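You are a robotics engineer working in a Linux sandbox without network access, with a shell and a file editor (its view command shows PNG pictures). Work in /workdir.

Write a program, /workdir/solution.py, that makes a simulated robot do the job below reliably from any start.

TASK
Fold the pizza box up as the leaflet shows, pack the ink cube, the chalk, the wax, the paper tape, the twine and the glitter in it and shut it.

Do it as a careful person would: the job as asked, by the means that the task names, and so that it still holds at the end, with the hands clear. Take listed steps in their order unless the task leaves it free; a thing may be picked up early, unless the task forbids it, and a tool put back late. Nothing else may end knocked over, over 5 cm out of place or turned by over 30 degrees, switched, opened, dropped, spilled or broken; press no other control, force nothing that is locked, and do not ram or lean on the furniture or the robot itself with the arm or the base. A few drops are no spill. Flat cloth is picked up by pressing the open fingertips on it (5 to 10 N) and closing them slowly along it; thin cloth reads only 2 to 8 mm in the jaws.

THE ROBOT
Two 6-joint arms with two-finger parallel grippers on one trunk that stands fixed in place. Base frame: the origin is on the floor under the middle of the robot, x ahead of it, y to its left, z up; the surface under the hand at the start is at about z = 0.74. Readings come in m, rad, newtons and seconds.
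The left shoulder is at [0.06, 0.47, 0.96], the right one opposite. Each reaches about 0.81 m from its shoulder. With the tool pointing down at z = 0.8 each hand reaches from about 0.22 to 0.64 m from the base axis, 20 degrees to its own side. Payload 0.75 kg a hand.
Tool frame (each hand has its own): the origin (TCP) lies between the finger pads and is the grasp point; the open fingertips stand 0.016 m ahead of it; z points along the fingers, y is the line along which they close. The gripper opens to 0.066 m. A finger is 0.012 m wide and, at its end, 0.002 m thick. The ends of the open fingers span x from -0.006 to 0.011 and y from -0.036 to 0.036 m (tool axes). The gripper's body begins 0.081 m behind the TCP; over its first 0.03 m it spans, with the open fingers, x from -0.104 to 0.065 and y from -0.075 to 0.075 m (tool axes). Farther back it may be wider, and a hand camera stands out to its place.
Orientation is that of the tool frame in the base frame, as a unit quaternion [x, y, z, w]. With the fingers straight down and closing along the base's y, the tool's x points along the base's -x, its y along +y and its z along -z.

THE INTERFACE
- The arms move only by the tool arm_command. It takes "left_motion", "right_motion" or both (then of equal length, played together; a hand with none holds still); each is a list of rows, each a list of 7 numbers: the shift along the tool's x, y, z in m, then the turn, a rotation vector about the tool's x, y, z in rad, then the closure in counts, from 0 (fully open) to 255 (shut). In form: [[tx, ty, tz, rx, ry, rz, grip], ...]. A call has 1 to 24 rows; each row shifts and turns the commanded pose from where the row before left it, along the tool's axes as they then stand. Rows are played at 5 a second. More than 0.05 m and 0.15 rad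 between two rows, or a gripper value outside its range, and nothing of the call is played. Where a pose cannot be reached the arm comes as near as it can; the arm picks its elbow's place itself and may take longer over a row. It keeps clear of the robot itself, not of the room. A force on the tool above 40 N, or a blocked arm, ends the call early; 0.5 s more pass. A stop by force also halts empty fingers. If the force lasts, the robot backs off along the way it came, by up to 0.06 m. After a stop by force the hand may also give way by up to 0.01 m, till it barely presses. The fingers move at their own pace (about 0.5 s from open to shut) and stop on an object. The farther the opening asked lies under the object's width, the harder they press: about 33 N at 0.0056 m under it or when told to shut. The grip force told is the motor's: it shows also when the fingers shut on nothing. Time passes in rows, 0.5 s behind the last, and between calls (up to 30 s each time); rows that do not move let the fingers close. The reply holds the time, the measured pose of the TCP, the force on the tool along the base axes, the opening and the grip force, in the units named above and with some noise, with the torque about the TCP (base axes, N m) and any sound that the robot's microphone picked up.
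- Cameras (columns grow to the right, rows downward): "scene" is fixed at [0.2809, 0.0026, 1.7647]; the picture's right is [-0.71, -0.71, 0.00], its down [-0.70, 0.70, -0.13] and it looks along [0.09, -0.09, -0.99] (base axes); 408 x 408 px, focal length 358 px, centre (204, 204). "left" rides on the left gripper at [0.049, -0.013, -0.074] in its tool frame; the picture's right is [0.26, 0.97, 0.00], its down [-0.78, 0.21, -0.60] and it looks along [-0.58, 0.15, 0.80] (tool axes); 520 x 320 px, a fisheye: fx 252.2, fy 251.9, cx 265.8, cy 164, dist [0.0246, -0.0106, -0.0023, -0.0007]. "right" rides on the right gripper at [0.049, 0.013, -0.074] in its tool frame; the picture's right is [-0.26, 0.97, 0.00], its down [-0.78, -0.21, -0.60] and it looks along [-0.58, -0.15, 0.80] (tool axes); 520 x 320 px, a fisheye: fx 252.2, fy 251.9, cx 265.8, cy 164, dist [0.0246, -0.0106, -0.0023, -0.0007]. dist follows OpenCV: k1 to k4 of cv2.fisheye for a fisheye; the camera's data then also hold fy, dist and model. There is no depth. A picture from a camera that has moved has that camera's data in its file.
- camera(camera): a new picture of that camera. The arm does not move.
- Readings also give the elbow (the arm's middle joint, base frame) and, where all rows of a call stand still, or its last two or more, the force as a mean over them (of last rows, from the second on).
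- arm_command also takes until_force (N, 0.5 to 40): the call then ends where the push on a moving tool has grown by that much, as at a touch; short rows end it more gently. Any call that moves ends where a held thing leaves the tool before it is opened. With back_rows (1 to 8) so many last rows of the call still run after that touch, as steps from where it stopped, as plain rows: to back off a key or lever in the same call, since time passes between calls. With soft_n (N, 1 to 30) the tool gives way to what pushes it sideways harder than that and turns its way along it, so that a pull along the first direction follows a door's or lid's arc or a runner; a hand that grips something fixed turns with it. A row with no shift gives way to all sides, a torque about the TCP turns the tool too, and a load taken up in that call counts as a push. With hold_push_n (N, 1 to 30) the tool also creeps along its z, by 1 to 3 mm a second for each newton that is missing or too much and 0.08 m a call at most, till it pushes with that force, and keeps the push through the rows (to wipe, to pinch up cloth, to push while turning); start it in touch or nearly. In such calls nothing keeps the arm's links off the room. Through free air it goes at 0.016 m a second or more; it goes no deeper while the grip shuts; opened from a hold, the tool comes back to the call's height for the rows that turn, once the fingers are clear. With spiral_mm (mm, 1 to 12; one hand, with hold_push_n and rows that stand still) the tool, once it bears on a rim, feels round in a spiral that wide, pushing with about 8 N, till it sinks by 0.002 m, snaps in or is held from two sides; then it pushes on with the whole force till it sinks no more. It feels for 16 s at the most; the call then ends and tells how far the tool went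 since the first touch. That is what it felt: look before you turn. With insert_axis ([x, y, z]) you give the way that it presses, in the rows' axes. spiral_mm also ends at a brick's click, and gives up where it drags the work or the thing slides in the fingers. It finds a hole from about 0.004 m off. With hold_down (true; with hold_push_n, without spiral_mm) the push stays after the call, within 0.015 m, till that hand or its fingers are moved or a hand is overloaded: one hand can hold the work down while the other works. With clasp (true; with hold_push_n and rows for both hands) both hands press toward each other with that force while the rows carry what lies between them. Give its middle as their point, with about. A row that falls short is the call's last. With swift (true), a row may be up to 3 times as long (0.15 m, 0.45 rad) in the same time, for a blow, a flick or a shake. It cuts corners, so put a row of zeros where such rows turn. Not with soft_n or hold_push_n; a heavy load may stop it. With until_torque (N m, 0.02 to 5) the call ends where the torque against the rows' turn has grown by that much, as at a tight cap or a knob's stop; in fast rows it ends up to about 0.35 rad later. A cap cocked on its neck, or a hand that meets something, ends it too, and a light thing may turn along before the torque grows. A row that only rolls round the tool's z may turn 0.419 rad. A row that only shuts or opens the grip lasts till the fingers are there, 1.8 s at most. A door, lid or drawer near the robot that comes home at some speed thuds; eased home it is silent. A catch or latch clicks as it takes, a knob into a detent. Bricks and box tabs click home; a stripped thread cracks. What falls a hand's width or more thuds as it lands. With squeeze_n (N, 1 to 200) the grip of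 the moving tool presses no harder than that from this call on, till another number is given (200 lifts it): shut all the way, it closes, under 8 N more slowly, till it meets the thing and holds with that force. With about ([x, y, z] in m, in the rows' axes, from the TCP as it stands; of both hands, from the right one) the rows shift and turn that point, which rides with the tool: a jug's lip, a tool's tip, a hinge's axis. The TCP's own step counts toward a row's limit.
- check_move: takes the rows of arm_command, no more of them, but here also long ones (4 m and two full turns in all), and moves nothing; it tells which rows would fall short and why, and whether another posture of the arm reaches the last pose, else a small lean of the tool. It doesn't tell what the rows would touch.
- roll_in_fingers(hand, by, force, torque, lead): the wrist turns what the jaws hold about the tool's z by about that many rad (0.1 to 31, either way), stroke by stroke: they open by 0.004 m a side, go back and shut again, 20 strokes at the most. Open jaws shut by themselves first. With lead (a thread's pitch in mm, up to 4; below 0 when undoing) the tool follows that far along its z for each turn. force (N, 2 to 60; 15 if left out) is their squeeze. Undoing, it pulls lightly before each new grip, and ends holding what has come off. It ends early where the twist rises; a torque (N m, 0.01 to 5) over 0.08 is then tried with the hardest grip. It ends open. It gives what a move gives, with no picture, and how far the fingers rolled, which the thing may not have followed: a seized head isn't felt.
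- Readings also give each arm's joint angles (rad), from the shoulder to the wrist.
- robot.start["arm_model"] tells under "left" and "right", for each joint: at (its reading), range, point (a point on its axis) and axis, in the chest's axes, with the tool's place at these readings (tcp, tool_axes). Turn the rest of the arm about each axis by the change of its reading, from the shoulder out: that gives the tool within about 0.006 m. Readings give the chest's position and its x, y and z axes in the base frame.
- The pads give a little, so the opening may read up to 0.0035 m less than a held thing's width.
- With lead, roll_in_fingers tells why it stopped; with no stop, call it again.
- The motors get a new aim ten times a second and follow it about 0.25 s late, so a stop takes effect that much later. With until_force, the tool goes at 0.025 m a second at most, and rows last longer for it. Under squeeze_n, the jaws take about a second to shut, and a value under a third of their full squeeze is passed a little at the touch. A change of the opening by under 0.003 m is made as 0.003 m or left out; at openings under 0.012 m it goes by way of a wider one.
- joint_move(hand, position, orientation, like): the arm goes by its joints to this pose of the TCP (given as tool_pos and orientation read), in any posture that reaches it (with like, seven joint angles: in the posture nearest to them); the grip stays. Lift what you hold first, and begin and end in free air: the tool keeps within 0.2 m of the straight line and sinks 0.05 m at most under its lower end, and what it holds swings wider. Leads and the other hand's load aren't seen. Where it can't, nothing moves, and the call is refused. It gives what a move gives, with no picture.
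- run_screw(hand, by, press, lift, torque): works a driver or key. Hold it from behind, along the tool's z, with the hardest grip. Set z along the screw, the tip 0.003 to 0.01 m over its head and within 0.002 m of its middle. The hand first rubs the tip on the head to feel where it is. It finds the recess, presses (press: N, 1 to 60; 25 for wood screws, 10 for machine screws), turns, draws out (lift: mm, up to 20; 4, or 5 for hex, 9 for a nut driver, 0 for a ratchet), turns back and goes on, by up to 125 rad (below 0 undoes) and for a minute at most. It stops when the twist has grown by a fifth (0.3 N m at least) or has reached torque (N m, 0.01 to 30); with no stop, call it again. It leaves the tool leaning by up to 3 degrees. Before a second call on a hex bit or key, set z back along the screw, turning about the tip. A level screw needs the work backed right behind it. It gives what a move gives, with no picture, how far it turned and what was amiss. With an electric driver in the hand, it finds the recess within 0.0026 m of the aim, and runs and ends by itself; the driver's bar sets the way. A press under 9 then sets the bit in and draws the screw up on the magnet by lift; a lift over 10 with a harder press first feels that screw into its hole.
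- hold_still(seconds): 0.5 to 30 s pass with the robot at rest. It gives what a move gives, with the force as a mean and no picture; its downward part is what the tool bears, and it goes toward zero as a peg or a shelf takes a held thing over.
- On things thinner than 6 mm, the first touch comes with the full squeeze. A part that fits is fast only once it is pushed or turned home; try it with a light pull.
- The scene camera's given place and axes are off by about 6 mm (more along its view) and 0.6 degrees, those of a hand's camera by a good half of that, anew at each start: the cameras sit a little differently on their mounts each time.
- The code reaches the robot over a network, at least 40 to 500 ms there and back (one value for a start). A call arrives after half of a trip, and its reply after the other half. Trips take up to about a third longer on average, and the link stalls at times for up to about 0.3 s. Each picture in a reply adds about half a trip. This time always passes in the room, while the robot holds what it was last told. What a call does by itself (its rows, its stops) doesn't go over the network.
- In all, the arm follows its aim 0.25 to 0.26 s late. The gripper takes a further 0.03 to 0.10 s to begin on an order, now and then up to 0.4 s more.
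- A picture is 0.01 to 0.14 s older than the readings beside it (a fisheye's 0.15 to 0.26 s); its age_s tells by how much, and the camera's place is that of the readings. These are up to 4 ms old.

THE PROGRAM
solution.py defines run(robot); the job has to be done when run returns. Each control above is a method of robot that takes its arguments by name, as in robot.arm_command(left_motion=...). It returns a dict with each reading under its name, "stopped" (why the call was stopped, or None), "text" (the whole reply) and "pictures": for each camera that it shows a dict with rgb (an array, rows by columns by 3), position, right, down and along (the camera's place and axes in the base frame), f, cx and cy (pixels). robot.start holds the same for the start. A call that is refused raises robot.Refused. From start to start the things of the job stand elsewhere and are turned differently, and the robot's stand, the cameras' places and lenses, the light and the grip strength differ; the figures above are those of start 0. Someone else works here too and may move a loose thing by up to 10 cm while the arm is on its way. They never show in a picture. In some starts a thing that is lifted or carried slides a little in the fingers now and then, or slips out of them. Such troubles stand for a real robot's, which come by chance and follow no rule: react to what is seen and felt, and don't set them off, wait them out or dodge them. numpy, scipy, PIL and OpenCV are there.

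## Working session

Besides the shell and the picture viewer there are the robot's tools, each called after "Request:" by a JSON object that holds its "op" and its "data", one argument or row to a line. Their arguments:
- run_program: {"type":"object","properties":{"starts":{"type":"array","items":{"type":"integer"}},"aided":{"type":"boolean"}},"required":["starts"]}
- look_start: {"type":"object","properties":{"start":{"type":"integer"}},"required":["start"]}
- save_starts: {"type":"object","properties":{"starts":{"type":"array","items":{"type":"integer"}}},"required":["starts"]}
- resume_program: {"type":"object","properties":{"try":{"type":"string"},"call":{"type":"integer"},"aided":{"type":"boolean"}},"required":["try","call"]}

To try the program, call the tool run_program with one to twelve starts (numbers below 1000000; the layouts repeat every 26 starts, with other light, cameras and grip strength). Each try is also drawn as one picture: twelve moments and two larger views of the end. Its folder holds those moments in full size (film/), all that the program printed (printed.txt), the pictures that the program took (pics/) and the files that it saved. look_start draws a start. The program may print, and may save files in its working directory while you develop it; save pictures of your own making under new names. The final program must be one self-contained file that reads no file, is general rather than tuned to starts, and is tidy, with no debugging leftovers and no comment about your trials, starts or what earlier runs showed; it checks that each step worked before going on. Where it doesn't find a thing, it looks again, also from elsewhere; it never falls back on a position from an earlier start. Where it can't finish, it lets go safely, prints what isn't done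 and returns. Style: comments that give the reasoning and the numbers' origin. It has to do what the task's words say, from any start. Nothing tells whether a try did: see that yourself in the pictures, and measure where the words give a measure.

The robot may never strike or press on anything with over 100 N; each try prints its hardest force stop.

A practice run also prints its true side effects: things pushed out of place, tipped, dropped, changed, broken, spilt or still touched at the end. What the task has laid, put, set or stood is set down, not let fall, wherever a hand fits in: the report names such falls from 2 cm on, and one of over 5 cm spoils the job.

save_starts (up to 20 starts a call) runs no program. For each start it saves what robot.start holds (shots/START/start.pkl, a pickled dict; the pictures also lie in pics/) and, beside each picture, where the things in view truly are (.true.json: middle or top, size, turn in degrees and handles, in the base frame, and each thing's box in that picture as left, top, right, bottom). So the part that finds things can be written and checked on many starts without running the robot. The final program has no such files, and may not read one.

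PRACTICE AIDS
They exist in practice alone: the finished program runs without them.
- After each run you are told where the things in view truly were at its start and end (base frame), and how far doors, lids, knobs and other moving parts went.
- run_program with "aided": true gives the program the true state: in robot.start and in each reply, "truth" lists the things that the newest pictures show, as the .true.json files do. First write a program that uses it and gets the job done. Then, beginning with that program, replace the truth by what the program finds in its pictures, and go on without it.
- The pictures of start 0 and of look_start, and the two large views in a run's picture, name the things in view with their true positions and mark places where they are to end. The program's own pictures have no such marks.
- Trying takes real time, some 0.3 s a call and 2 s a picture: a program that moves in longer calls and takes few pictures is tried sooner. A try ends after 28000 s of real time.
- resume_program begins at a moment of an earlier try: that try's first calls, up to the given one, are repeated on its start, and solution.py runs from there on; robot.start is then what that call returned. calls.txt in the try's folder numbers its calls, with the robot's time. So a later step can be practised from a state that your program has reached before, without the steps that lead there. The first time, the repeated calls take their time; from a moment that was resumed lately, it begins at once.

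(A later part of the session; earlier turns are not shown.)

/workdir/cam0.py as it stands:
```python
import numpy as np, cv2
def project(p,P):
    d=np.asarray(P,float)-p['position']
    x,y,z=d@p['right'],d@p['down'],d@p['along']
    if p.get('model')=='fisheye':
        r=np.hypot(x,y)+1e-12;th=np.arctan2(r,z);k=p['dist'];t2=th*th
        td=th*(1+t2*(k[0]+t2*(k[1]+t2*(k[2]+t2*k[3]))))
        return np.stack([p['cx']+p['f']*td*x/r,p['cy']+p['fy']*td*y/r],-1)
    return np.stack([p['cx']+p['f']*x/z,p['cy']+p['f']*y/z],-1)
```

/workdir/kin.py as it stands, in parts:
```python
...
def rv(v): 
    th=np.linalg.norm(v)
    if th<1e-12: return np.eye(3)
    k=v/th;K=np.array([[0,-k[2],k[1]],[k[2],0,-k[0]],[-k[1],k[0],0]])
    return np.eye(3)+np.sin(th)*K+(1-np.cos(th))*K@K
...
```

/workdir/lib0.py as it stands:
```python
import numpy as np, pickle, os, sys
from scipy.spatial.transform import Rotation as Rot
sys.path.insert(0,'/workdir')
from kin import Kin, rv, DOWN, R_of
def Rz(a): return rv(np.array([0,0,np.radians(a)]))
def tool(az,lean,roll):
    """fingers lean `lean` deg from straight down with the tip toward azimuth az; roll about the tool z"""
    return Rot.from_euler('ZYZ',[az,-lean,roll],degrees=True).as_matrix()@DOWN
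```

View /workdir/v/blank.png

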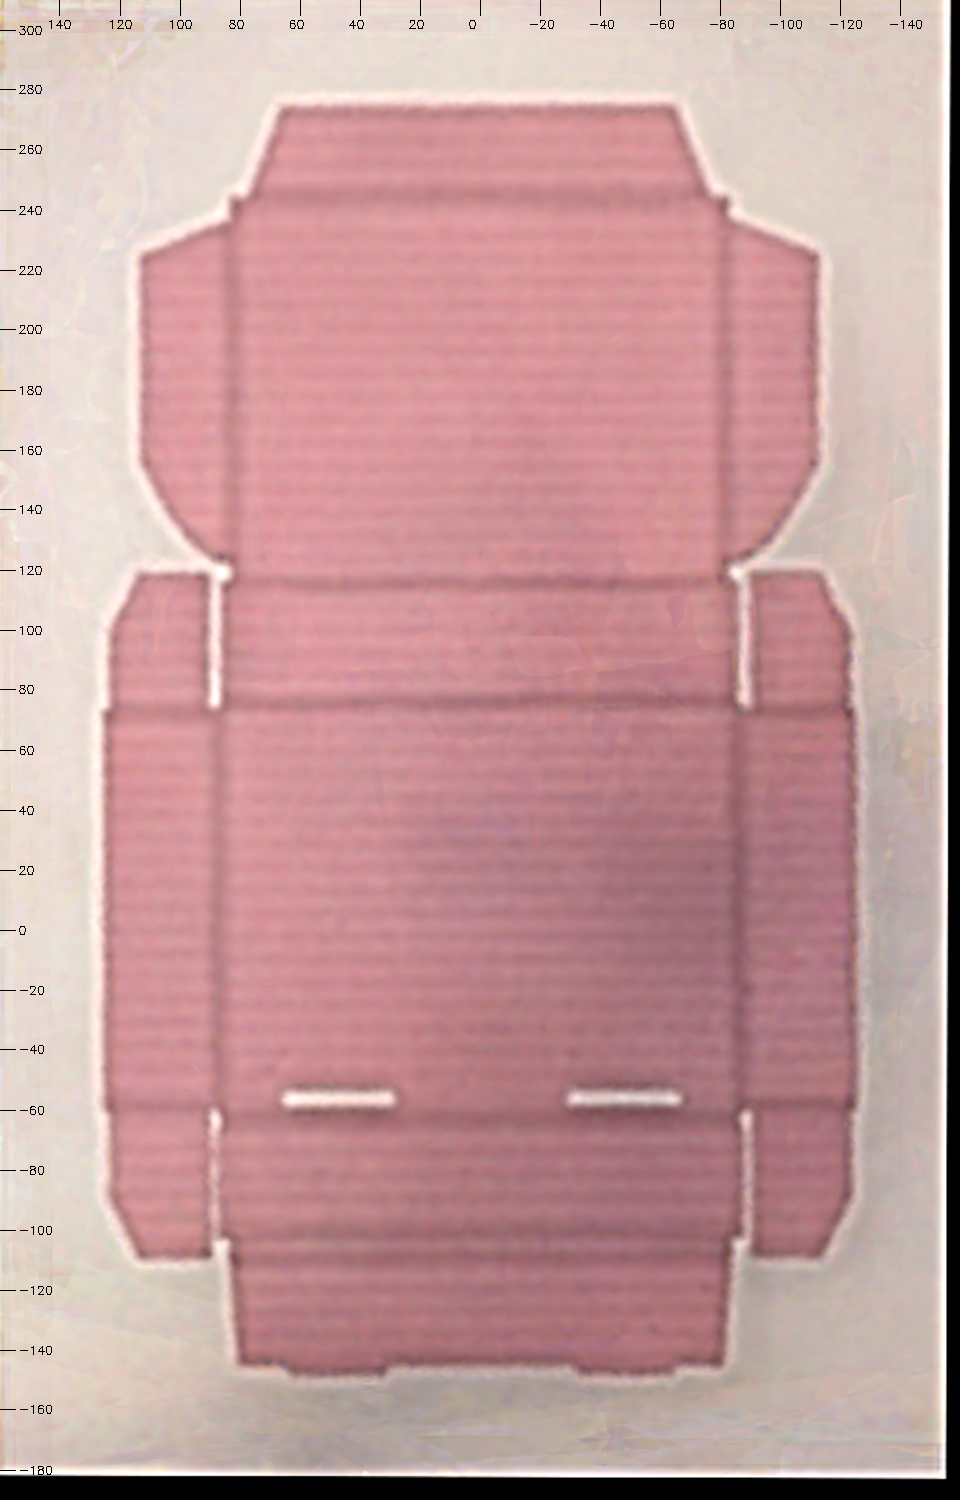

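```bash
cd /workdir; cat > boxm.py <<'E'
import numpy as np, cv2
from kin import rv
from cam0 import project
T=0.003
def _sym(h): return h+[(x,-y) for x,y in h[::-1]]
def _mir(p): return [(x,-y) for x,y in p[::-1]]
SIDE=[(-65.5,86.5),(65.5,86.5),(65.5,125.5),(-65.5,125.5)]
FEAR=[(-65.5,90),(-65.5,124),(-94,124),(-116,114),(-116,90)]
BEAR=[(65.5,90),(112.5,90),(112.5,114),(93,124),(65.5,124)]
WING=[(115,82.5),(230,82.5),(218,113.5),(150,113.5),(131,102),(120,92)]
# name: parent, point on hinge, axis, outline
PANELS={
 'base':(None,None,None,_sym([(-69,86.5),(69,86.5)])),
 'side+':('base',(0,86.5),(1,0),SIDE),'side-':('base',(0,-86.5),(-1,0),_mir(SIDE)),
 'fear+':('side+',(-65.5,0),(0,1),FEAR),'fear-':('side-',(-65.5,0),(0,1),_mir(FEAR)),
 'bear+':('side+',(65.5,0),(0,-1),BEAR),'bear-':('side-',(65.5,0),(0,-1),_mir(BEAR)),
 'front':('base',(-69,0),(0,1),_sym([(-108,86),(-69,86)])),
 'top':('front',(-108,0),(0,1),_sym([(-115,84),(-108,84)])),
 'inner':('top',(-115,0),(0,1),_sym([(-152,31),(-155,33),(-155,63),(-152,65),(-152,81),(-115,84)])),
 'back':('base',(69,0),(0,-1),_sym([(69,86),(108,86)])),
 'lid':('back',(108,0),(0,-1),_sym([(108,82.5),(237,82.5)])),
 'wing+':('lid',(0,82.5),(1,0),WING),'wing-':('lid',(0,-82.5),(-1,0),_mir(WING)),
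 'flap':('lid',(237,0),(0,-1),_sym([(237,76),(268,66)])),
}
NAMES=list(PANELS)
def frames(ang):
    F={'base':(np.eye(3),np.zeros(3))}
    for n,(par,pt,ax,_) in PANELS.items():
        if par is None: continue
        r=rv(np.radians(ang.get(n,0))*np.array([*ax,0.]));c=np.array([*pt,0.])/1000
        R,t=F[par];F[n]=(R@r,t+R@(c-r@c))
    return F
def _samples(step=4.0):
    P=[];D=[];I=[];E=[]
    for i,n in enumerate(NAMES):
        o=np.array(PANELS[n][3],float)
        for j,(a,b) in enumerate(zip(o,np.roll(o,-1,0))):
            L=np.linalg.norm(b-a);k=max(1,int(L/step))
            for s in (np.arange(k)+0.5)/k:
                P.append([*(a+(b-a)*s)/1000,0]);D.append([*(b-a)/L,0]);I.append(i);E.append(j)
    return np.array(P),np.array(D),np.array(I),np.array(E)
SP,SD,SI,SE=_samples()
def _ring(n):
    o=np.array(PANELS[n][3],float);out=[]
    for a,b in zip(o,np.roll(o,-1,0)):
        k=max(1,int(np.linalg.norm(b-a)/10))
        out+=[[*(a+(b-a)*s/k)/1000,0] for s in range(k)]
    return np.array(out)
RING={n:_ring(n) for n in NAMES}
def place(ang,P,I):
    F=frames(ang);R=np.array([F[n][0] for n in NAMES]);t=np.array([F[n][1] for n in NAMES])
    return np.einsum('nij,nj->ni',R[I],P)+t[I]
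def render(cam,Rb,tb,ang,shape):
    m=np.zeros(shape,'u1');F=frames(ang)
    for n in NAMES:
        R,t=F[n]
        for z in (-T/2,0,T/2):
            uv=project(cam,((RING[n]+[0,0,z])@R.T+t)@Rb.T+tb)
            cv2.fillPoly(m,[np.round(np.clip(uv,-2000,2000)*8).astype('i4')],1,shift=3)
    return m
def samp(im,uv):
    uv=uv.astype('f4')
    if uv.ndim==2: return cv2.remap(im,uv[:,None,0],uv[:,None,1],cv2.INTER_LINEAR)[:,0]
    return cv2.remap(im,uv[...,0],uv[...,1],cv2.INTER_LINEAR)
def silhouette(cam,Rb,tb,ang,shape):
    m=render(cam,Rb,tb,ang,shape).astype('f4')
    W=lambda P: project(cam,place(ang,P,SI)@Rb.T+tb)
    up,lo=W(SP+[0,0,T/2]),W(SP-[0,0,T/2])
    d=W(SP+[0,0,T/2]+SD*0.001)-up;d/=np.linalg.norm(d,axis=1)[:,None]+1e-12
    out=[]
    for sg in (1,-1):
        n=sg*np.c_[d[:,1],-d[:,0]]
        top=((up-lo)*n).sum(1)>0
        uv=np.where(top[:,None],up,lo)
        ok=(samp(m,uv+2*n)<0.2)&(samp(m,uv+3.5*n)<0.2)&(samp(m,uv-1.5*n)>0.8)&(uv>4).all(1)&(uv[:,0]<shape[1]-5)&(uv[:,1]<shape[0]-5)
        k=np.flatnonzero(ok)
        out.append((SP[k]+np.outer(np.where(top[k],1,-1),[0,0,T/2]),SI[k],uv[k],n[k],SE[k]))
    return [np.concatenate(a) for a in zip(*out)]
def colour_maps(rgb):
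    f=cv2.GaussianBlur(rgb.astype('f4'),(0,0),0.7)
    c=f[...,0]+f[...,2]-2*f[...,1]
    lum=f.mean(-1)
    pink=np.log((f[...,0]+4)*(f[...,2]+4)/(f[...,1]+4)**2)
    return c,lum,pink.astype('f4')
def find_edges(maps,uv,n,w):
    c,lum,pink=maps
    s=np.arange(-w-3,w+3.01,0.5)
    G=uv[:,None]+s[None,:,None]*n[:,None]
    C,L,Pk=samp(c,G),samp(lum,G),samp(pink,G)
    g=C[:,4:-8]-C[:,8:-4]
    ok=(Pk[:,:-12]>0.3)&(Pk[:,12:]<0.25)&(L[:,12:]>0.8*L[:,:-12])&(L[:,:-12]>45)
    ok[:,1:-1]&=(g[:,1:-1]>=g[:,:-2])&(g[:,1:-1]>=g[:,2:]);ok[:,[0,-1]]=False
    sc=np.where(ok&(g>8),g/(1+(s[6:-6]/w)**2),0)
    j=sc.argmax(1);i=np.arange(len(j));good=sc[i,j]>0
    j=np.clip(j,1,g.shape[1]-2)
    a,b,d=g[i,j-1],g[i,j],g[i,j+1]
    off=s[6:-6][j]+0.5*np.clip(0.5*(a-d)/(a-2*b+d-1e-6),-1,1)
    return off,good
def moved(cam,x,about):
    r=rv(x[3:6]);c=dict(cam)
    c['position']=about+r@(cam['position']-about)+x[:3]
    for k in('right','down','along'): c[k]=r@cam[k]
    return c
def fit_cam(cam,Rb,tb,ang,about,sig=(0.02,0.08),x0=None,wins=(30,20,12,8,5,3,3)):
    maps=colour_maps(cam['rgb']);shape=maps[0].shape
    x=np.zeros(6) if x0 is None else x0.copy();S=np.repeat(sig,3)
    for w in wins:
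        P,I,uv,n,E=silhouette(moved(cam,x,about),Rb,tb,ang,shape)
        if len(P)<10: return None
        off,good=find_edges(maps,uv,n,w)
        if good.sum()<10: return None
        P,I,n,E,tg=P[good],I[good],n[good],E[good],(uv+off[:,None]*n)[good]
        Wp=place(ang,P,I)@Rb.T+tb
        f=lambda x:((project(moved(cam,x,about),Wp)-tg)*n).sum(1)
        for it in range(4):
            r=f(x);J=np.stack([(f(x+1e-5*e)-r)/1e-5 for e in np.eye(6)],1)
            sc=max(0.6,w/5);wt=1/(1+(r/sc)**2)/sc**2/4
            H=J.T@(J*wt[:,None])+np.diag(1/S**2)
            x=x-np.linalg.solve(H,J.T@(wt*r)+x/S**2)
    r=f(x)
    return dict(x=x,cov=np.linalg.inv(H),r=r,P=P,I=I,E=E,n=n,tg=tg,cam=moved(cam,x,about))
def draw(cam,Rb,tb,ang,sc=2,tg=None):
    im=cv2.resize(cam['rgb'][...,::-1],None,fx=sc,fy=sc,interpolation=cv2.INTER_CUBIC);F=frames(ang)
    for n in NAMES:
        R,t=F[n];uv=project(cam,((RING[n]+[0,0,T/2])@R.T+t)@Rb.T+tb)
        cv2.polylines(im,[np.round(np.clip((uv+0.5)*sc-0.5,-4000,4000)*8).astype('i4')],True,(255,128,0),1,cv2.LINE_AA,3)
    if tg is not None:
        for u in tg: cv2.circle(im,tuple(np.round((u+0.5)*sc-0.5).astype(int)),2,(0,200,0),-1)
    return im
E
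cat > an1.py <<'E'
from lib0 import *
from boxm import *
np.set_printoptions(precision=1,suppress=True,linewidth=200)
res=[];ims=[]
for s in (0,15,1):
    S,log=pickle.load(open(f'runs/007_start{s}/log.pkl','rb'))
    for i,(tag,h,c,r) in enumerate(log):
        if tag!='cam': continue
        rd=log[i-1][3]
        b=[t for t in r['truth']+rd['truth']+log[i-5][3]['truth'] if t['name']=='pizza box']
        if not b: continue
        b=b[0];Rb=Rz(b['yaw']+90);tb=np.array([*b['centre'][:2],0.7415])
        cam=r['pictures'][h];p=np.array(rd[h+'_tool_pos'])
        F=fit_cam(cam,Rb,tb,{},p)
        if F is None: print(s,i,'none');continue
        sd=np.sqrt(np.diag(F['cov']))
        print(s,i,h,len(F['r']),'%.2f'%np.median(abs(F['r'])),F['x'][:3]*1000,np.degrees(F['x'][3:]),'sd',sd[:3]*1000,np.degrees(sd[3:]),np.array(rd[h+'_joint angles']))
        res.append((s,h,rd,cam,F,Rb,tb))
        if s==0: ims.append(draw(F['cam'],Rb,tb,{},1.5,F['tg']))
pickle.dump(res,open('fits.pkl','wb'))
ims=ims[0:30:5]
cv2.imwrite('v/m.png',np.vstack([np.hstack(ims[i:i+2]) for i in range(0,6,2)]))
E
time python3 an1.py
```

```text
0 5 left 150 0.18 [ 5.9 -0.   9. ] [-0.6  1.2 -0.5] sd [1.1 0.5 0.8] [0.3 0.1 0.1] [0.8 0.6 0.  1.7 0.6 0.5 0.4]
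0 18 left 155 0.23 [-1.2  0.5  5.2] [-1.5  1.5 -0.8] sd [0.7 0.5 1.3] [0.2 0.3 0.1] [ 0.6  0.6  0.   1.3  0.2  0.9 -0.9]
0 31 left 202 0.14 [-2.6  6.6  1.5] [ 0.1  1.8 -0.1] sd [0.4 0.4 0.7] [0.2 0.1 0.1] [ 0.9  0.6  0.   1.4 -0.4  0.7 -1.2]
0 44 left 159 0.16 [-1.3  0.9  6.3] [-1.1  1.7 -0.7] sd [0.6 0.3 0.8] [0.2 0.1 0.1] [ 0.7  0.6  0.   1.4  0.1  0.9 -0.7]
0 57 left 119 0.22 [5.2 1.7 6.6] [0.8 1.4 0.5] sd [0.6 1.2 1. ] [0.3 0.3 0.3] [ 0.9  0.7  0.   1.3 -0.5  0.6  1.1]
0 70 left 147 0.11 [-1.9  7.2  3.6] [ 0.4  2.1 -0.5] sd [1.  1.  0.6] [0.4 0.2 0.2] [ 1.1  0.7  0.   1.4 -0.2  0.8 -1.3]
0 83 left 148 0.14 [-2.5  6.8  5.1] [-0.4  1.9 -1. ] sd [1.4 1.3 1.1] [0.5 0.2 0.3] [ 0.8  0.7  0.   1.3  0.2  0.8 -2. ]
0 86 left 72 0.10 [-0.6  7.3  2.9] [-0.5  2.  -1.3] sd [4.3 4.4 2.6] [0.8 1.5 1.7] [ 1.   0.7  0.   1.5  0.6  0.5 -2.5]
0 89 left 101 0.10 [ 2.9 10.7  5.1] [-0.5  1.9 -0.8] sd [1.1 2.6 0.8] [0.6 0.4 0.6] [ 1.   0.7  0.   1.4  0.4  0.7 -3.1]
0 92 left 97 0.13 [ 3.4 10.5  4.8] [-0.3  2.  -0.8] sd [1.3 2.7 0.8] [0.7 0.5 0.6] [ 1.   0.7  0.   1.4  0.3  0.8 -3.1]
0 95 left 87 0.20 [ 1.1  9.1 -0.3] [ 0.6  0.8 -0.4] sd [2.8 2.3 0.6] [0.9 0.8 0.3] [ 1.1  0.6  0.   1.5  0.4  0.1 -2.9]
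0 98 left 86 0.15 [ 0.6  9.7 -0.3] [ 0.3  0.8 -0.4] sd [2.9 2.  0.6] [0.8 0.8 0.3] [ 1.1  0.6  0.   1.5  0.4  0.1 -3. ]
0 101 left 90 0.16 [ 1.8  9.5 -0.6] [ 0.8  0.7 -0.1] sd [2.6 2.6 0.8] [1.1 0.8 0.2] [ 1.2  0.6  0.   1.5  0.1  0.  -2.9]
0 104 left 113 0.15 [ 5.3 11.  -0.3] [ 1.2  0.9 -0.4] sd [2.2 3.  1.4] [1.  0.4 0.1] [ 1.2  0.7  0.   1.2 -0.   0.4 -3. ]
0 107 left 37 0.12 [1.6 9.3 1.6] [ 1.  -0.7  0.8] sd [4.6 4.9 1.8] [2.7 2.6 0.9] [ 1.4  0.7  0.   1.4 -0.8  0.3 -0.6]
0 110 left 63 0.12 [ 9.4 13.1  0.7] [0.9 0.5 0.3] sd [2.9 8.8 5.7] [3.  0.9 0.4] [ 1.4  0.7  0.   1.2 -0.4  0.4 -3.1]
0 114 right 148 0.17 [-1.  -4.7 -2.3] [-2.2  0.3  1.8] sd [0.7 0.5 0.3] [0.2 0.2 0.1] [ 1.   0.6  0.   1.4 -0.1  0.9  2.1]
0 127 right 149 0.14 [ 0.7 -3.8 -4.6] [-1.2  0.   2.3] sd [1.3 1.1 0.9] [0.4 0.2 0.4] [ 0.7  0.6  0.   1.4  0.4  0.6 -0.4]
0 140 right 34 0.13 [-3.1 -5.  -3.8] [-1.4  0.5  2.3] sd [ 9.9  4.9 11. ] [3.9 2.2 0.4] [0.8 0.3 0.  2.1 0.1 0.6 1.5]
0 153 right 225 0.19 [ 3.8 -4.9 -1.7] [-1.3  0.8  1.9] sd [0.5 0.2 0.5] [0.1 0.1 0.1] [ 0.7  0.5  0.   1.5 -0.1  1.  -0.9]
0 166 right 69 0.13 [ 0.7  1.3 -0.2] [-2.  -0.6  1.7] sd [6.3 3.3 3. ] [1.2 1.5 1.5] [ 1.   0.6  0.   1.6  0.3  0.5 -1.7]
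0 179 right 155 0.24 [ 5.8 -5.9 -1.9] [-2.1 -0.3  1.6] sd [0.4 0.6 0.3] [0.2 0.1 0.1] [ 1.1  0.8  0.   1.3 -0.2  0.7  0.3]
0 192 right 101 0.13 [ 4.  -0.2 -1.5] [-1.3  0.4  2.3] sd [0.9 2.1 0.4] [0.6 0.4 0.4] [ 1.1  0.6  0.   1.4  0.1  0.8 -1.7]
0 195 right 126 0.11 [-0.2 -0.7 -0.4] [-1.5  0.7  2.3] sd [1.1 1.1 0.3] [0.3 0.3 0.2] [ 1.   0.6  0.   1.3  0.2  1.  -3.1]
0 198 right 127 0.12 [-0.1 -0.8 -0.5] [-1.5  0.6  2.3] sd [1.  1.1 0.4] [0.3 0.3 0.1] [ 1.   0.6  0.   1.3  0.2  1.  -3.1]
0 201 right 194 0.21 [ 3.5 -6.9 -1.7] [-1.3  0.5  2. ] sd [0.8 1.4 0.7] [0.3 0.1 0.1] [ 0.8  0.6  0.   1.1  0.1  1.3 -0.1]
0 204 right 188 0.15 [ 5.7 -6.6 -0.2] [-1.8  0.2  1.7] sd [0.6 0.7 0.3] [0.2 0.1 0.1] [ 1.1  0.6  0.   1.4 -0.2  1.   0.1]
0 207 right 97 0.09 [-1.3 -1.2  1.1] [-2.2  0.6  1.7] sd [4.5 1.7 4.5] [0.5 1.5 0.2] [ 0.9  0.4  0.   1.6 -0.3  1.1 -3. ]
0 210 right 212 0.14 [ 3.7 -1.  -0.2] [-1.8  0.9  1.8] sd [1.  1.3 0.9] [0.3 0.2 0.1] [ 0.8  0.5  0.   1.2 -0.1  1.3 -1.7]
0 213 right 134 0.13 [ 5.1 -2.1  0.7] [-1.6  1.1  1.5] sd [2.6 1.4 0.4] [0.4 0.6 0.2] [ 1.1  0.9  0.   0.6 -0.2  1.7 -1.7]
0 216 right 148 0.14 [ 3.9 -3.7  0.4] [-1.3  0.6  1.5] sd [2.2 1.5 0.7] [0.3 0.5 0.2] [ 1.   0.9  0.   0.5 -0.1  1.7 -1.6]
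0 219 right 146 0.12 [ 2.5 -5.6 -0.8] [-1.2  0.8  1.5] sd [2.6 1.6 0.8] [0.3 0.6 0.2] [ 1.   1.1  0.   0.2 -0.1  1.8 -1.7]
15 5 left 164 0.19 [0.3 9.7 1.9] [ 0.   2.2 -1.9] sd [1.6 0.4 1.1] [0.2 0.2 0.2] [ 0.8  0.8  0.   1.3  0.3  0.9 -2.4]
15 18 left 154 0.16 [14.  10.6 -0.3] [3.8 0.1 1.2] sd [1.3 1.1 0.4] [0.2 0.1 0.1] [ 1.2  0.8  0.   1.4 -0.7  0.5  1. ]
15 31 left 153 0.17 [ 7.9 10.1  1.1] [ 2.   2.5 -1.6] sd [0.5 0.8 1. ] [0.2 0.2 0.1] [1.1 0.7 0.  1.3 0.  0.9 1.7]
15 44 left 169 0.19 [5.8 7.7 1.8] [ 1.7  2.6 -1.7] sd [0.4 0.4 0.9] [0.2 0.1 0.1] [1.  0.6 0.  1.4 0.1 0.9 0.9]
15 57 left 209 0.21 [0.7 9.7 2.2] [ 1.   2.6 -1.6] sd [0.6 0.2 0.5] [0.1 0.1 0.1] [ 0.9  0.8  0.   1.   0.   1.2 -1.7]
15 70 left 142 0.19 [10.1 10.5 -2.2] [3.6 1.5 0.2] sd [0.7 0.9 0.6] [0.2 0.1 0.2] [ 1.1  1.   0.   0.7 -0.4  0.8  0.9]
15 83 left 188 0.13 [3.9 4.8 0.9] [ 1.6  1.6 -1.8] sd [0.5 0.4 0.8] [0.2 0.1 0.1] [ 1.   0.6  0.   1.6  0.5  0.4 -0.4]
15 86 left 114 0.19 [ 5.6 10.2  1.2] [ 1.   3.  -1.9] sd [1.  0.8 0.7] [0.6 0.4 0.1] [0.9 0.9 0.  1.  0.1 1.1 1.7]
15 89 left 157 0.18 [12.7 10.5 -1.2] [3.7 0.4 1. ] sd [0.9 0.6 0.2] [0.1 0.1 0.1] [ 1.2  0.9  0.   1.1 -0.6  0.6  0.6]
15 92 left 146 0.16 [ 4.5 10.1 -2.3] [ 2.4  1.3 -0.9] sd [0.9 0.9 0.8] [0.3 0.1 0.2] [ 1.1  0.8  0.   1.1 -0.1  0.7 -1.2]
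15 95 left 97 0.15 [2.3 5.4 3.6] [ 0.5  0.8 -2.3] sd [1.9 0.8 0.9] [0.4 0.2 0.4] [ 0.9  0.9  0.   1.   0.6  0.8 -0.9]
15 98 left 138 0.19 [5.9 8.2 3.4] [ 1.7  2.8 -2.3] sd [1.1 0.8 2.2] [0.4 0.5 0.1] [0.8 1.  0.  0.8 0.2 1.  1. ]
15 101 left 152 0.27 [4.6 5.4 0.2] [ 0.1  1.9 -2.3] sd [0.6 0.3 1.1] [0.2 0.3 0.1] [0.9 0.6 0.  1.6 0.6 0.6 0.7]
15 104 left 147 0.14 [8.5 9.9 2.2] [ 2.3  2.5 -1.6] sd [0.4 0.8 0.5] [0.2 0.2 0.1] [ 1.2  0.9  0.   0.9 -0.   1.1  1.5]
15 107 left 171 0.16 [ 5.5  6.3 -0.9] [ 1.8  1.3 -1.7] sd [0.8 0.5 0.5] [0.2 0.1 0.2] [ 0.9  0.8  0.   1.2  0.4  0.5 -0.5]
15 110 left 169 0.16 [2.  9.9 0.4] [ 1.6  2.1 -1.2] sd [0.5 0.2 0.6] [0.1 0.1 0.1] [ 1.   0.6  0.   1.5  0.   0.8 -1.5]
15 114 right 118 0.15 [1.8 2.  3. ] [ 3.2  1.5 -4.8] sd [0.9 0.7 0.4] [0.3 0.2 0.2] [ 0.9  0.5  0.   1.7 -0.1  0.7 -1.1]
15 127 right 230 0.18 [3.8 1.5 2.7] [ 3.6  0.4 -4.7] sd [0.4 0.3 0.5] [0.1 0.1 0.1] [ 0.5  0.4  0.   1.8 -0.   0.9 -1.3]
15 140 right 86 0.08 [13.1 -6.6  3.7] [ 1.4  1.8 -5.3] sd [5.4 2.  1.4] [0.5 0.9 1.4] [ 0.7  0.4  0.   2.   1.1  0.4 -1.3]
15 153 right 98 0.20 [0.2 0.9 4.5] [ 3.4  1.2 -5.2] sd [2.1 1.  0.4] [0.4 0.5 0.5] [ 0.9  0.6  0.   1.7 -0.2  0.5 -1.1]
15 166 right 79 0.27 [  6.6 -10.3   6.1] [ 4.9  1.9 -4.1] sd [1.  2.2 2.8] [1.2 1.1 0.6] [0.6 0.8 0.  1.3 0.8 0.9 0.2]
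15 179 right 270 0.17 [1.7 0.8 2.1] [ 3.3  0.6 -5.2] sd [0.5 0.3 0.4] [0.1 0.1 0.1] [ 0.7  0.1  0.   2.3 -0.1  0.7 -1.3]
15 192 right 86 0.18 [ 1.   1.2 13.2] [ 0.4  0.8 -6. ] sd [2.3 2.7 4.2] [2.5 0.6 0.8] [ 0.8  0.6  0.   1.5 -0.   0.5 -1.5]
15 195 right 162 0.18 [-0.8 -4.8  2.3] [ 3.4  1.1 -5. ] sd [0.5 0.4 0.4] [0.2 0.1 0.1] [ 0.7  0.3  0.   2.  -0.   0.5  1.5]
15 198 right 129 0.11 [-1.9 -2.8  1.9] [ 3.3  1.3 -4.4] sd [1.  0.5 0.5] [0.2 0.1 0.2] [ 0.8  0.7  0.   1.3 -0.   0.9  1.5]
15 201 right 101 0.11 [3.3 4.5 3.9] [ 2.1  1.5 -4.7] sd [0.9 0.7 0.7] [0.4 0.2 0.3] [ 0.9  0.4  0.   1.9  0.1  0.7 -1.6]
15 204 right 188 0.17 [ 3.4 -3.4  2.9] [ 3.5  1.1 -5. ] sd [0.6 0.7 0.4] [0.2 0.1 0.1] [ 0.8  0.2  0.   2.  -0.   0.6 -0.2]
15 207 right 152 0.17 [4.7 0.9 4.7] [ 3.2  1.4 -4.2] sd [1.  0.9 0.3] [0.3 0.3 0.1] [ 0.7  0.7  0.   1.1  0.2  1.1 -0.7]
15 210 right 151 0.19 [ 5.7 -2.5  4.6] [ 3.7  1.2 -4.4] sd [0.7 1.  0.3] [0.3 0.2 0.2] [ 0.7  0.6  0.   1.4  0.2  0.9 -0.5]
15 213 right 205 0.16 [5.  3.7 4.3] [ 3.3  0.7 -4.5] sd [0.4 0.5 0.6] [0.2 0.1 0.1] [ 0.4  0.5  0.   1.5  0.2  1.  -2.5]
15 216 right 139 0.17 [3.9 1.  4.3] [ 3.8  1.3 -4.5] sd [1.4 0.8 0.5] [0.3 0.3 0.3] [ 0.7  0.5  0.   1.7 -0.   0.6 -1.5]
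15 219 right 108 0.14 [  7.5 -11.6   3.5] [ 2.7  1.8 -5.2] sd [2.  2.2 0.7] [0.6 0.3 0.3] [ 0.7  0.4  0.   1.9  1.1  0.5 -0.2]
1 5 left 155 0.12 [-5.1 -2.4  0.3] [ 1.  -1.5 -2.3] sd [0.9 0.6 0.6] [0.2 0.1 0.1] [0.7 0.5 0.  1.9 0.7 0.5 0.2]
1 18 left 161 0.27 [-2.6  0.5 -1. ] [ 1.3 -1.7 -1.9] sd [0.7 0.3 0.7] [0.2 0.3 0.1] [ 0.5  0.6  0.   1.5  0.2  0.9 -1. ]
1 31 left 197 0.20 [-1.6 -2.9  2.9] [ 1.2 -1.7 -2.4] sd [0.4 0.7 0.7] [0.3 0.1 0.1] [ 0.8  0.5  0.   1.6 -0.3  0.6 -1.3]
1 44 left 134 0.28 [-1.8 -0.8  0.5] [ 1.6 -1.4 -1.9] sd [0.5 0.6 0.6] [0.2 0.2 0.2] [ 0.5  0.5  0.   1.5  0.2  0.8 -0.9]
1 57 left 137 0.30 [-5.9 -8.5  2.1] [ 0.9 -1.3 -2.7] sd [0.5 1.  0.4] [0.2 0.2 0.2] [ 0.8  0.6  0.   1.5 -0.5  0.5  1.1]
1 70 left 141 0.16 [-1.7 -1.8  2.2] [ 0.8 -2.  -2.3] sd [1.5 0.8 0.4] [0.3 0.3 0.2] [ 1.   0.5  0.   1.6 -0.2  0.7 -1.4]
1 83 left 157 0.15 [0.4 0.  0.2] [ 1.3 -2.  -1.9] sd [0.9 0.8 0.4] [0.3 0.2 0.1] [ 0.7  0.6  0.   1.5  0.3  0.7 -2.2]
1 86 left 119 0.11 [ 2.1 -2.2  0.8] [ 0.9 -2.1 -2. ] sd [1.  1.  0.5] [0.3 0.2 0.2] [ 0.8  0.6  0.   1.5  0.2  0.9 -3.1]
1 89 left 160 0.21 [ 2.5 -2.2  1.2] [ 0.9 -2.2 -2. ] sd [0.8 0.9 0.3] [0.2 0.2 0.1] [ 0.8  0.6  0.   1.5  0.1  0.9 -3.1]
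1 92 left 134 0.16 [-3.8 -2.9  2.6] [ 0.4 -2.5 -1.9] sd [1.7 1.4 0.4] [0.5 0.4 0.2] [ 0.9  0.5  0.   1.7  0.2  0.2 -3. ]
1 95 left 65 0.15 [-3.  -2.5  2.7] [ 0.3 -2.5 -2.2] sd [2.3 2.  0.8] [0.7 0.6 0.5] [ 0.9  0.6  0.   1.7  0.2  0.2 -3.1]
1 98 left 79 0.18 [-6.6 -2.3  3.6] [-0.  -3.3 -1.7] sd [3.2 1.3 0.7] [0.5 0.9 0.4] [ 0.9  0.6  0.   1.7  0.1  0.2 -3.1]
1 101 left 113 0.20 [-2.9 -3.8  3.3] [ 0.4 -2.6 -2.1] sd [0.8 0.9 0.5] [0.3 0.2 0.1] [ 0.9  0.6  0.   1.5  0.   0.4 -3.1]
1 104 left 113 0.12 [-7.5 -3.9 -0.3] [ 0.3 -1.3 -2.5] sd [0.7 2.3 1.5] [0.3 0.4 0.6] [ 1.2  0.7  0.   1.7 -0.6  0.4  0.3]
1 107 left 69 0.09 [-7.8 -2.3  0.8] [ 0.9 -0.9 -3. ] sd [2.1 1.8 1.9] [0.7 0.9 1.4] [ 1.2  0.6  0.   1.8 -1.2  0.4 -0. ]
1 110 left 75 0.13 [-8.5 -1.5 -2.1] [ 0.9 -0.6 -2.4] sd [2.1 2.2 1.5] [0.5 0.6 1.1] [ 1.1  0.6  0.   2.  -1.8  0.1  0.6]
1 114 right 179 0.14 [-8.3 -0.9  8. ] [ 0.4 -1.1  1.8] sd [0.4 0.5 0.2] [0.1 0.1 0.1] [ 1.2  0.9  0.   1.1 -0.4  0.8  0.5]
1 127 right 135 0.15 [-1.6 -3.2  7.2] [ 0.3 -1.1  1.7] sd [1.4 2.  2.1] [0.3 0.1 0.3] [ 0.7  0.7  0.   1.4 -0.1  0.7 -1. ]
1 140 right 98 0.15 [-2.7 -3.8  8.1] [ 1.  -2.3  0.3] sd [2.5 1.8 1.5] [0.7 0.5 0.5] [ 1.   0.8  0.   1.2  0.2  0.7 -1.8]
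1 153 right 121 0.15 [-5.5 -2.8  8.1] [ 0.8 -1.3  1.6] sd [0.4 0.8 0.3] [0.3 0.1 0.1] [ 1.2  0.8  0.   1.2 -0.2  0.7  0.1]
1 166 right 182 0.12 [-6.4  1.8  9.4] [ 0.6 -1.6  1.3] sd [0.4 0.9 0.4] [0.3 0.1 0.1] [1.1 0.8 0.  1.  0.1 1.  1.3]
1 179 right 62 0.18 [-8.8  0.2  6.9] [-0.  -1.7  1.5] sd [1.  0.5 2.1] [0.3 0.5 0.2] [ 0.8  0.9  0.   1.1 -0.2  0.8  0.7]
1 192 right 109 0.15 [-6.9 -3.   9.8] [-0.4 -1.8  0.6] sd [1.3 1.  4.3] [0.5 0.6 0.1] [0.7 0.6 0.  1.4 0.6 0.7 0.9]
1 195 right 166 0.20 [ 0.9 -6.1  4.9] [ 0.8 -1.6  1.3] sd [0.8 0.5 1. ] [0.2 0.1 0.2] [ 0.9  0.4  0.   1.9  0.4  0.7 -1.3]
1 198 right 43 0.07 [-9.2  3.2  8.6] [-0.3 -1.9  1.5] sd [1.3 2.2 4.5] [1.8 0.7 0.3] [ 1.1  0.7  0.   1.4 -0.   0.5  1.7]
1 201 right 40 0.08 [-0.7  5.4  6.3] [0.5 0.5 1.3] sd [4.6 4.5 8. ] [1.4 2.8 1.2] [ 1.   0.7  0.   1.4 -0.1  0.8  3.1]
1 204 right 66 0.12 [0.8 0.  8.6] [-0.2 -2.2  1.1] sd [0.6 0.9 1.7] [0.3 1.2 0.2] [1.  0.5 0.  2.  1.  0.3 2.5]
1 207 right 98 0.20 [0.  1.6 8.7] [ 0.5 -1.7  1.2] sd [1.  0.5 2.4] [0.5 0.9 0.2] [1.  0.5 0.  1.8 0.4 0.4 3.1]
1 210 right 98 0.16 [-0.2  1.4  9.8] [ 0.3 -2.   1.2] sd [1.  0.6 2.4] [0.5 0.9 0.2] [1.  0.5 0.  1.8 0.5 0.4 3.1]
1 213 right 146 0.12 [-3.   0.4  9.6] [ 0.3 -2.   0.8] sd [0.9 1.  0.8] [0.4 0.2 0.1] [0.9 0.5 0.  1.5 0.5 0.6 2. ]
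1 216 right 111 0.10 [2.6 1.3 9.4] [ 0.1 -1.9  1. ] sd [2.  2.5 2.2] [0.8 0.7 0.3] [1.  0.6 0.  1.5 0.5 0.7 3.1]
1 219 right 134 0.12 [-4.4  2.3 11.2] [ 0.1 -1.8  1. ] sd [1.8 1.3 0.7] [0.3 0.3 0.1] [0.8 0.7 0.  1.  0.1 0.9 2.3]
real	0m9.203s
user	0m8.622s
sys	0m0.570s
```

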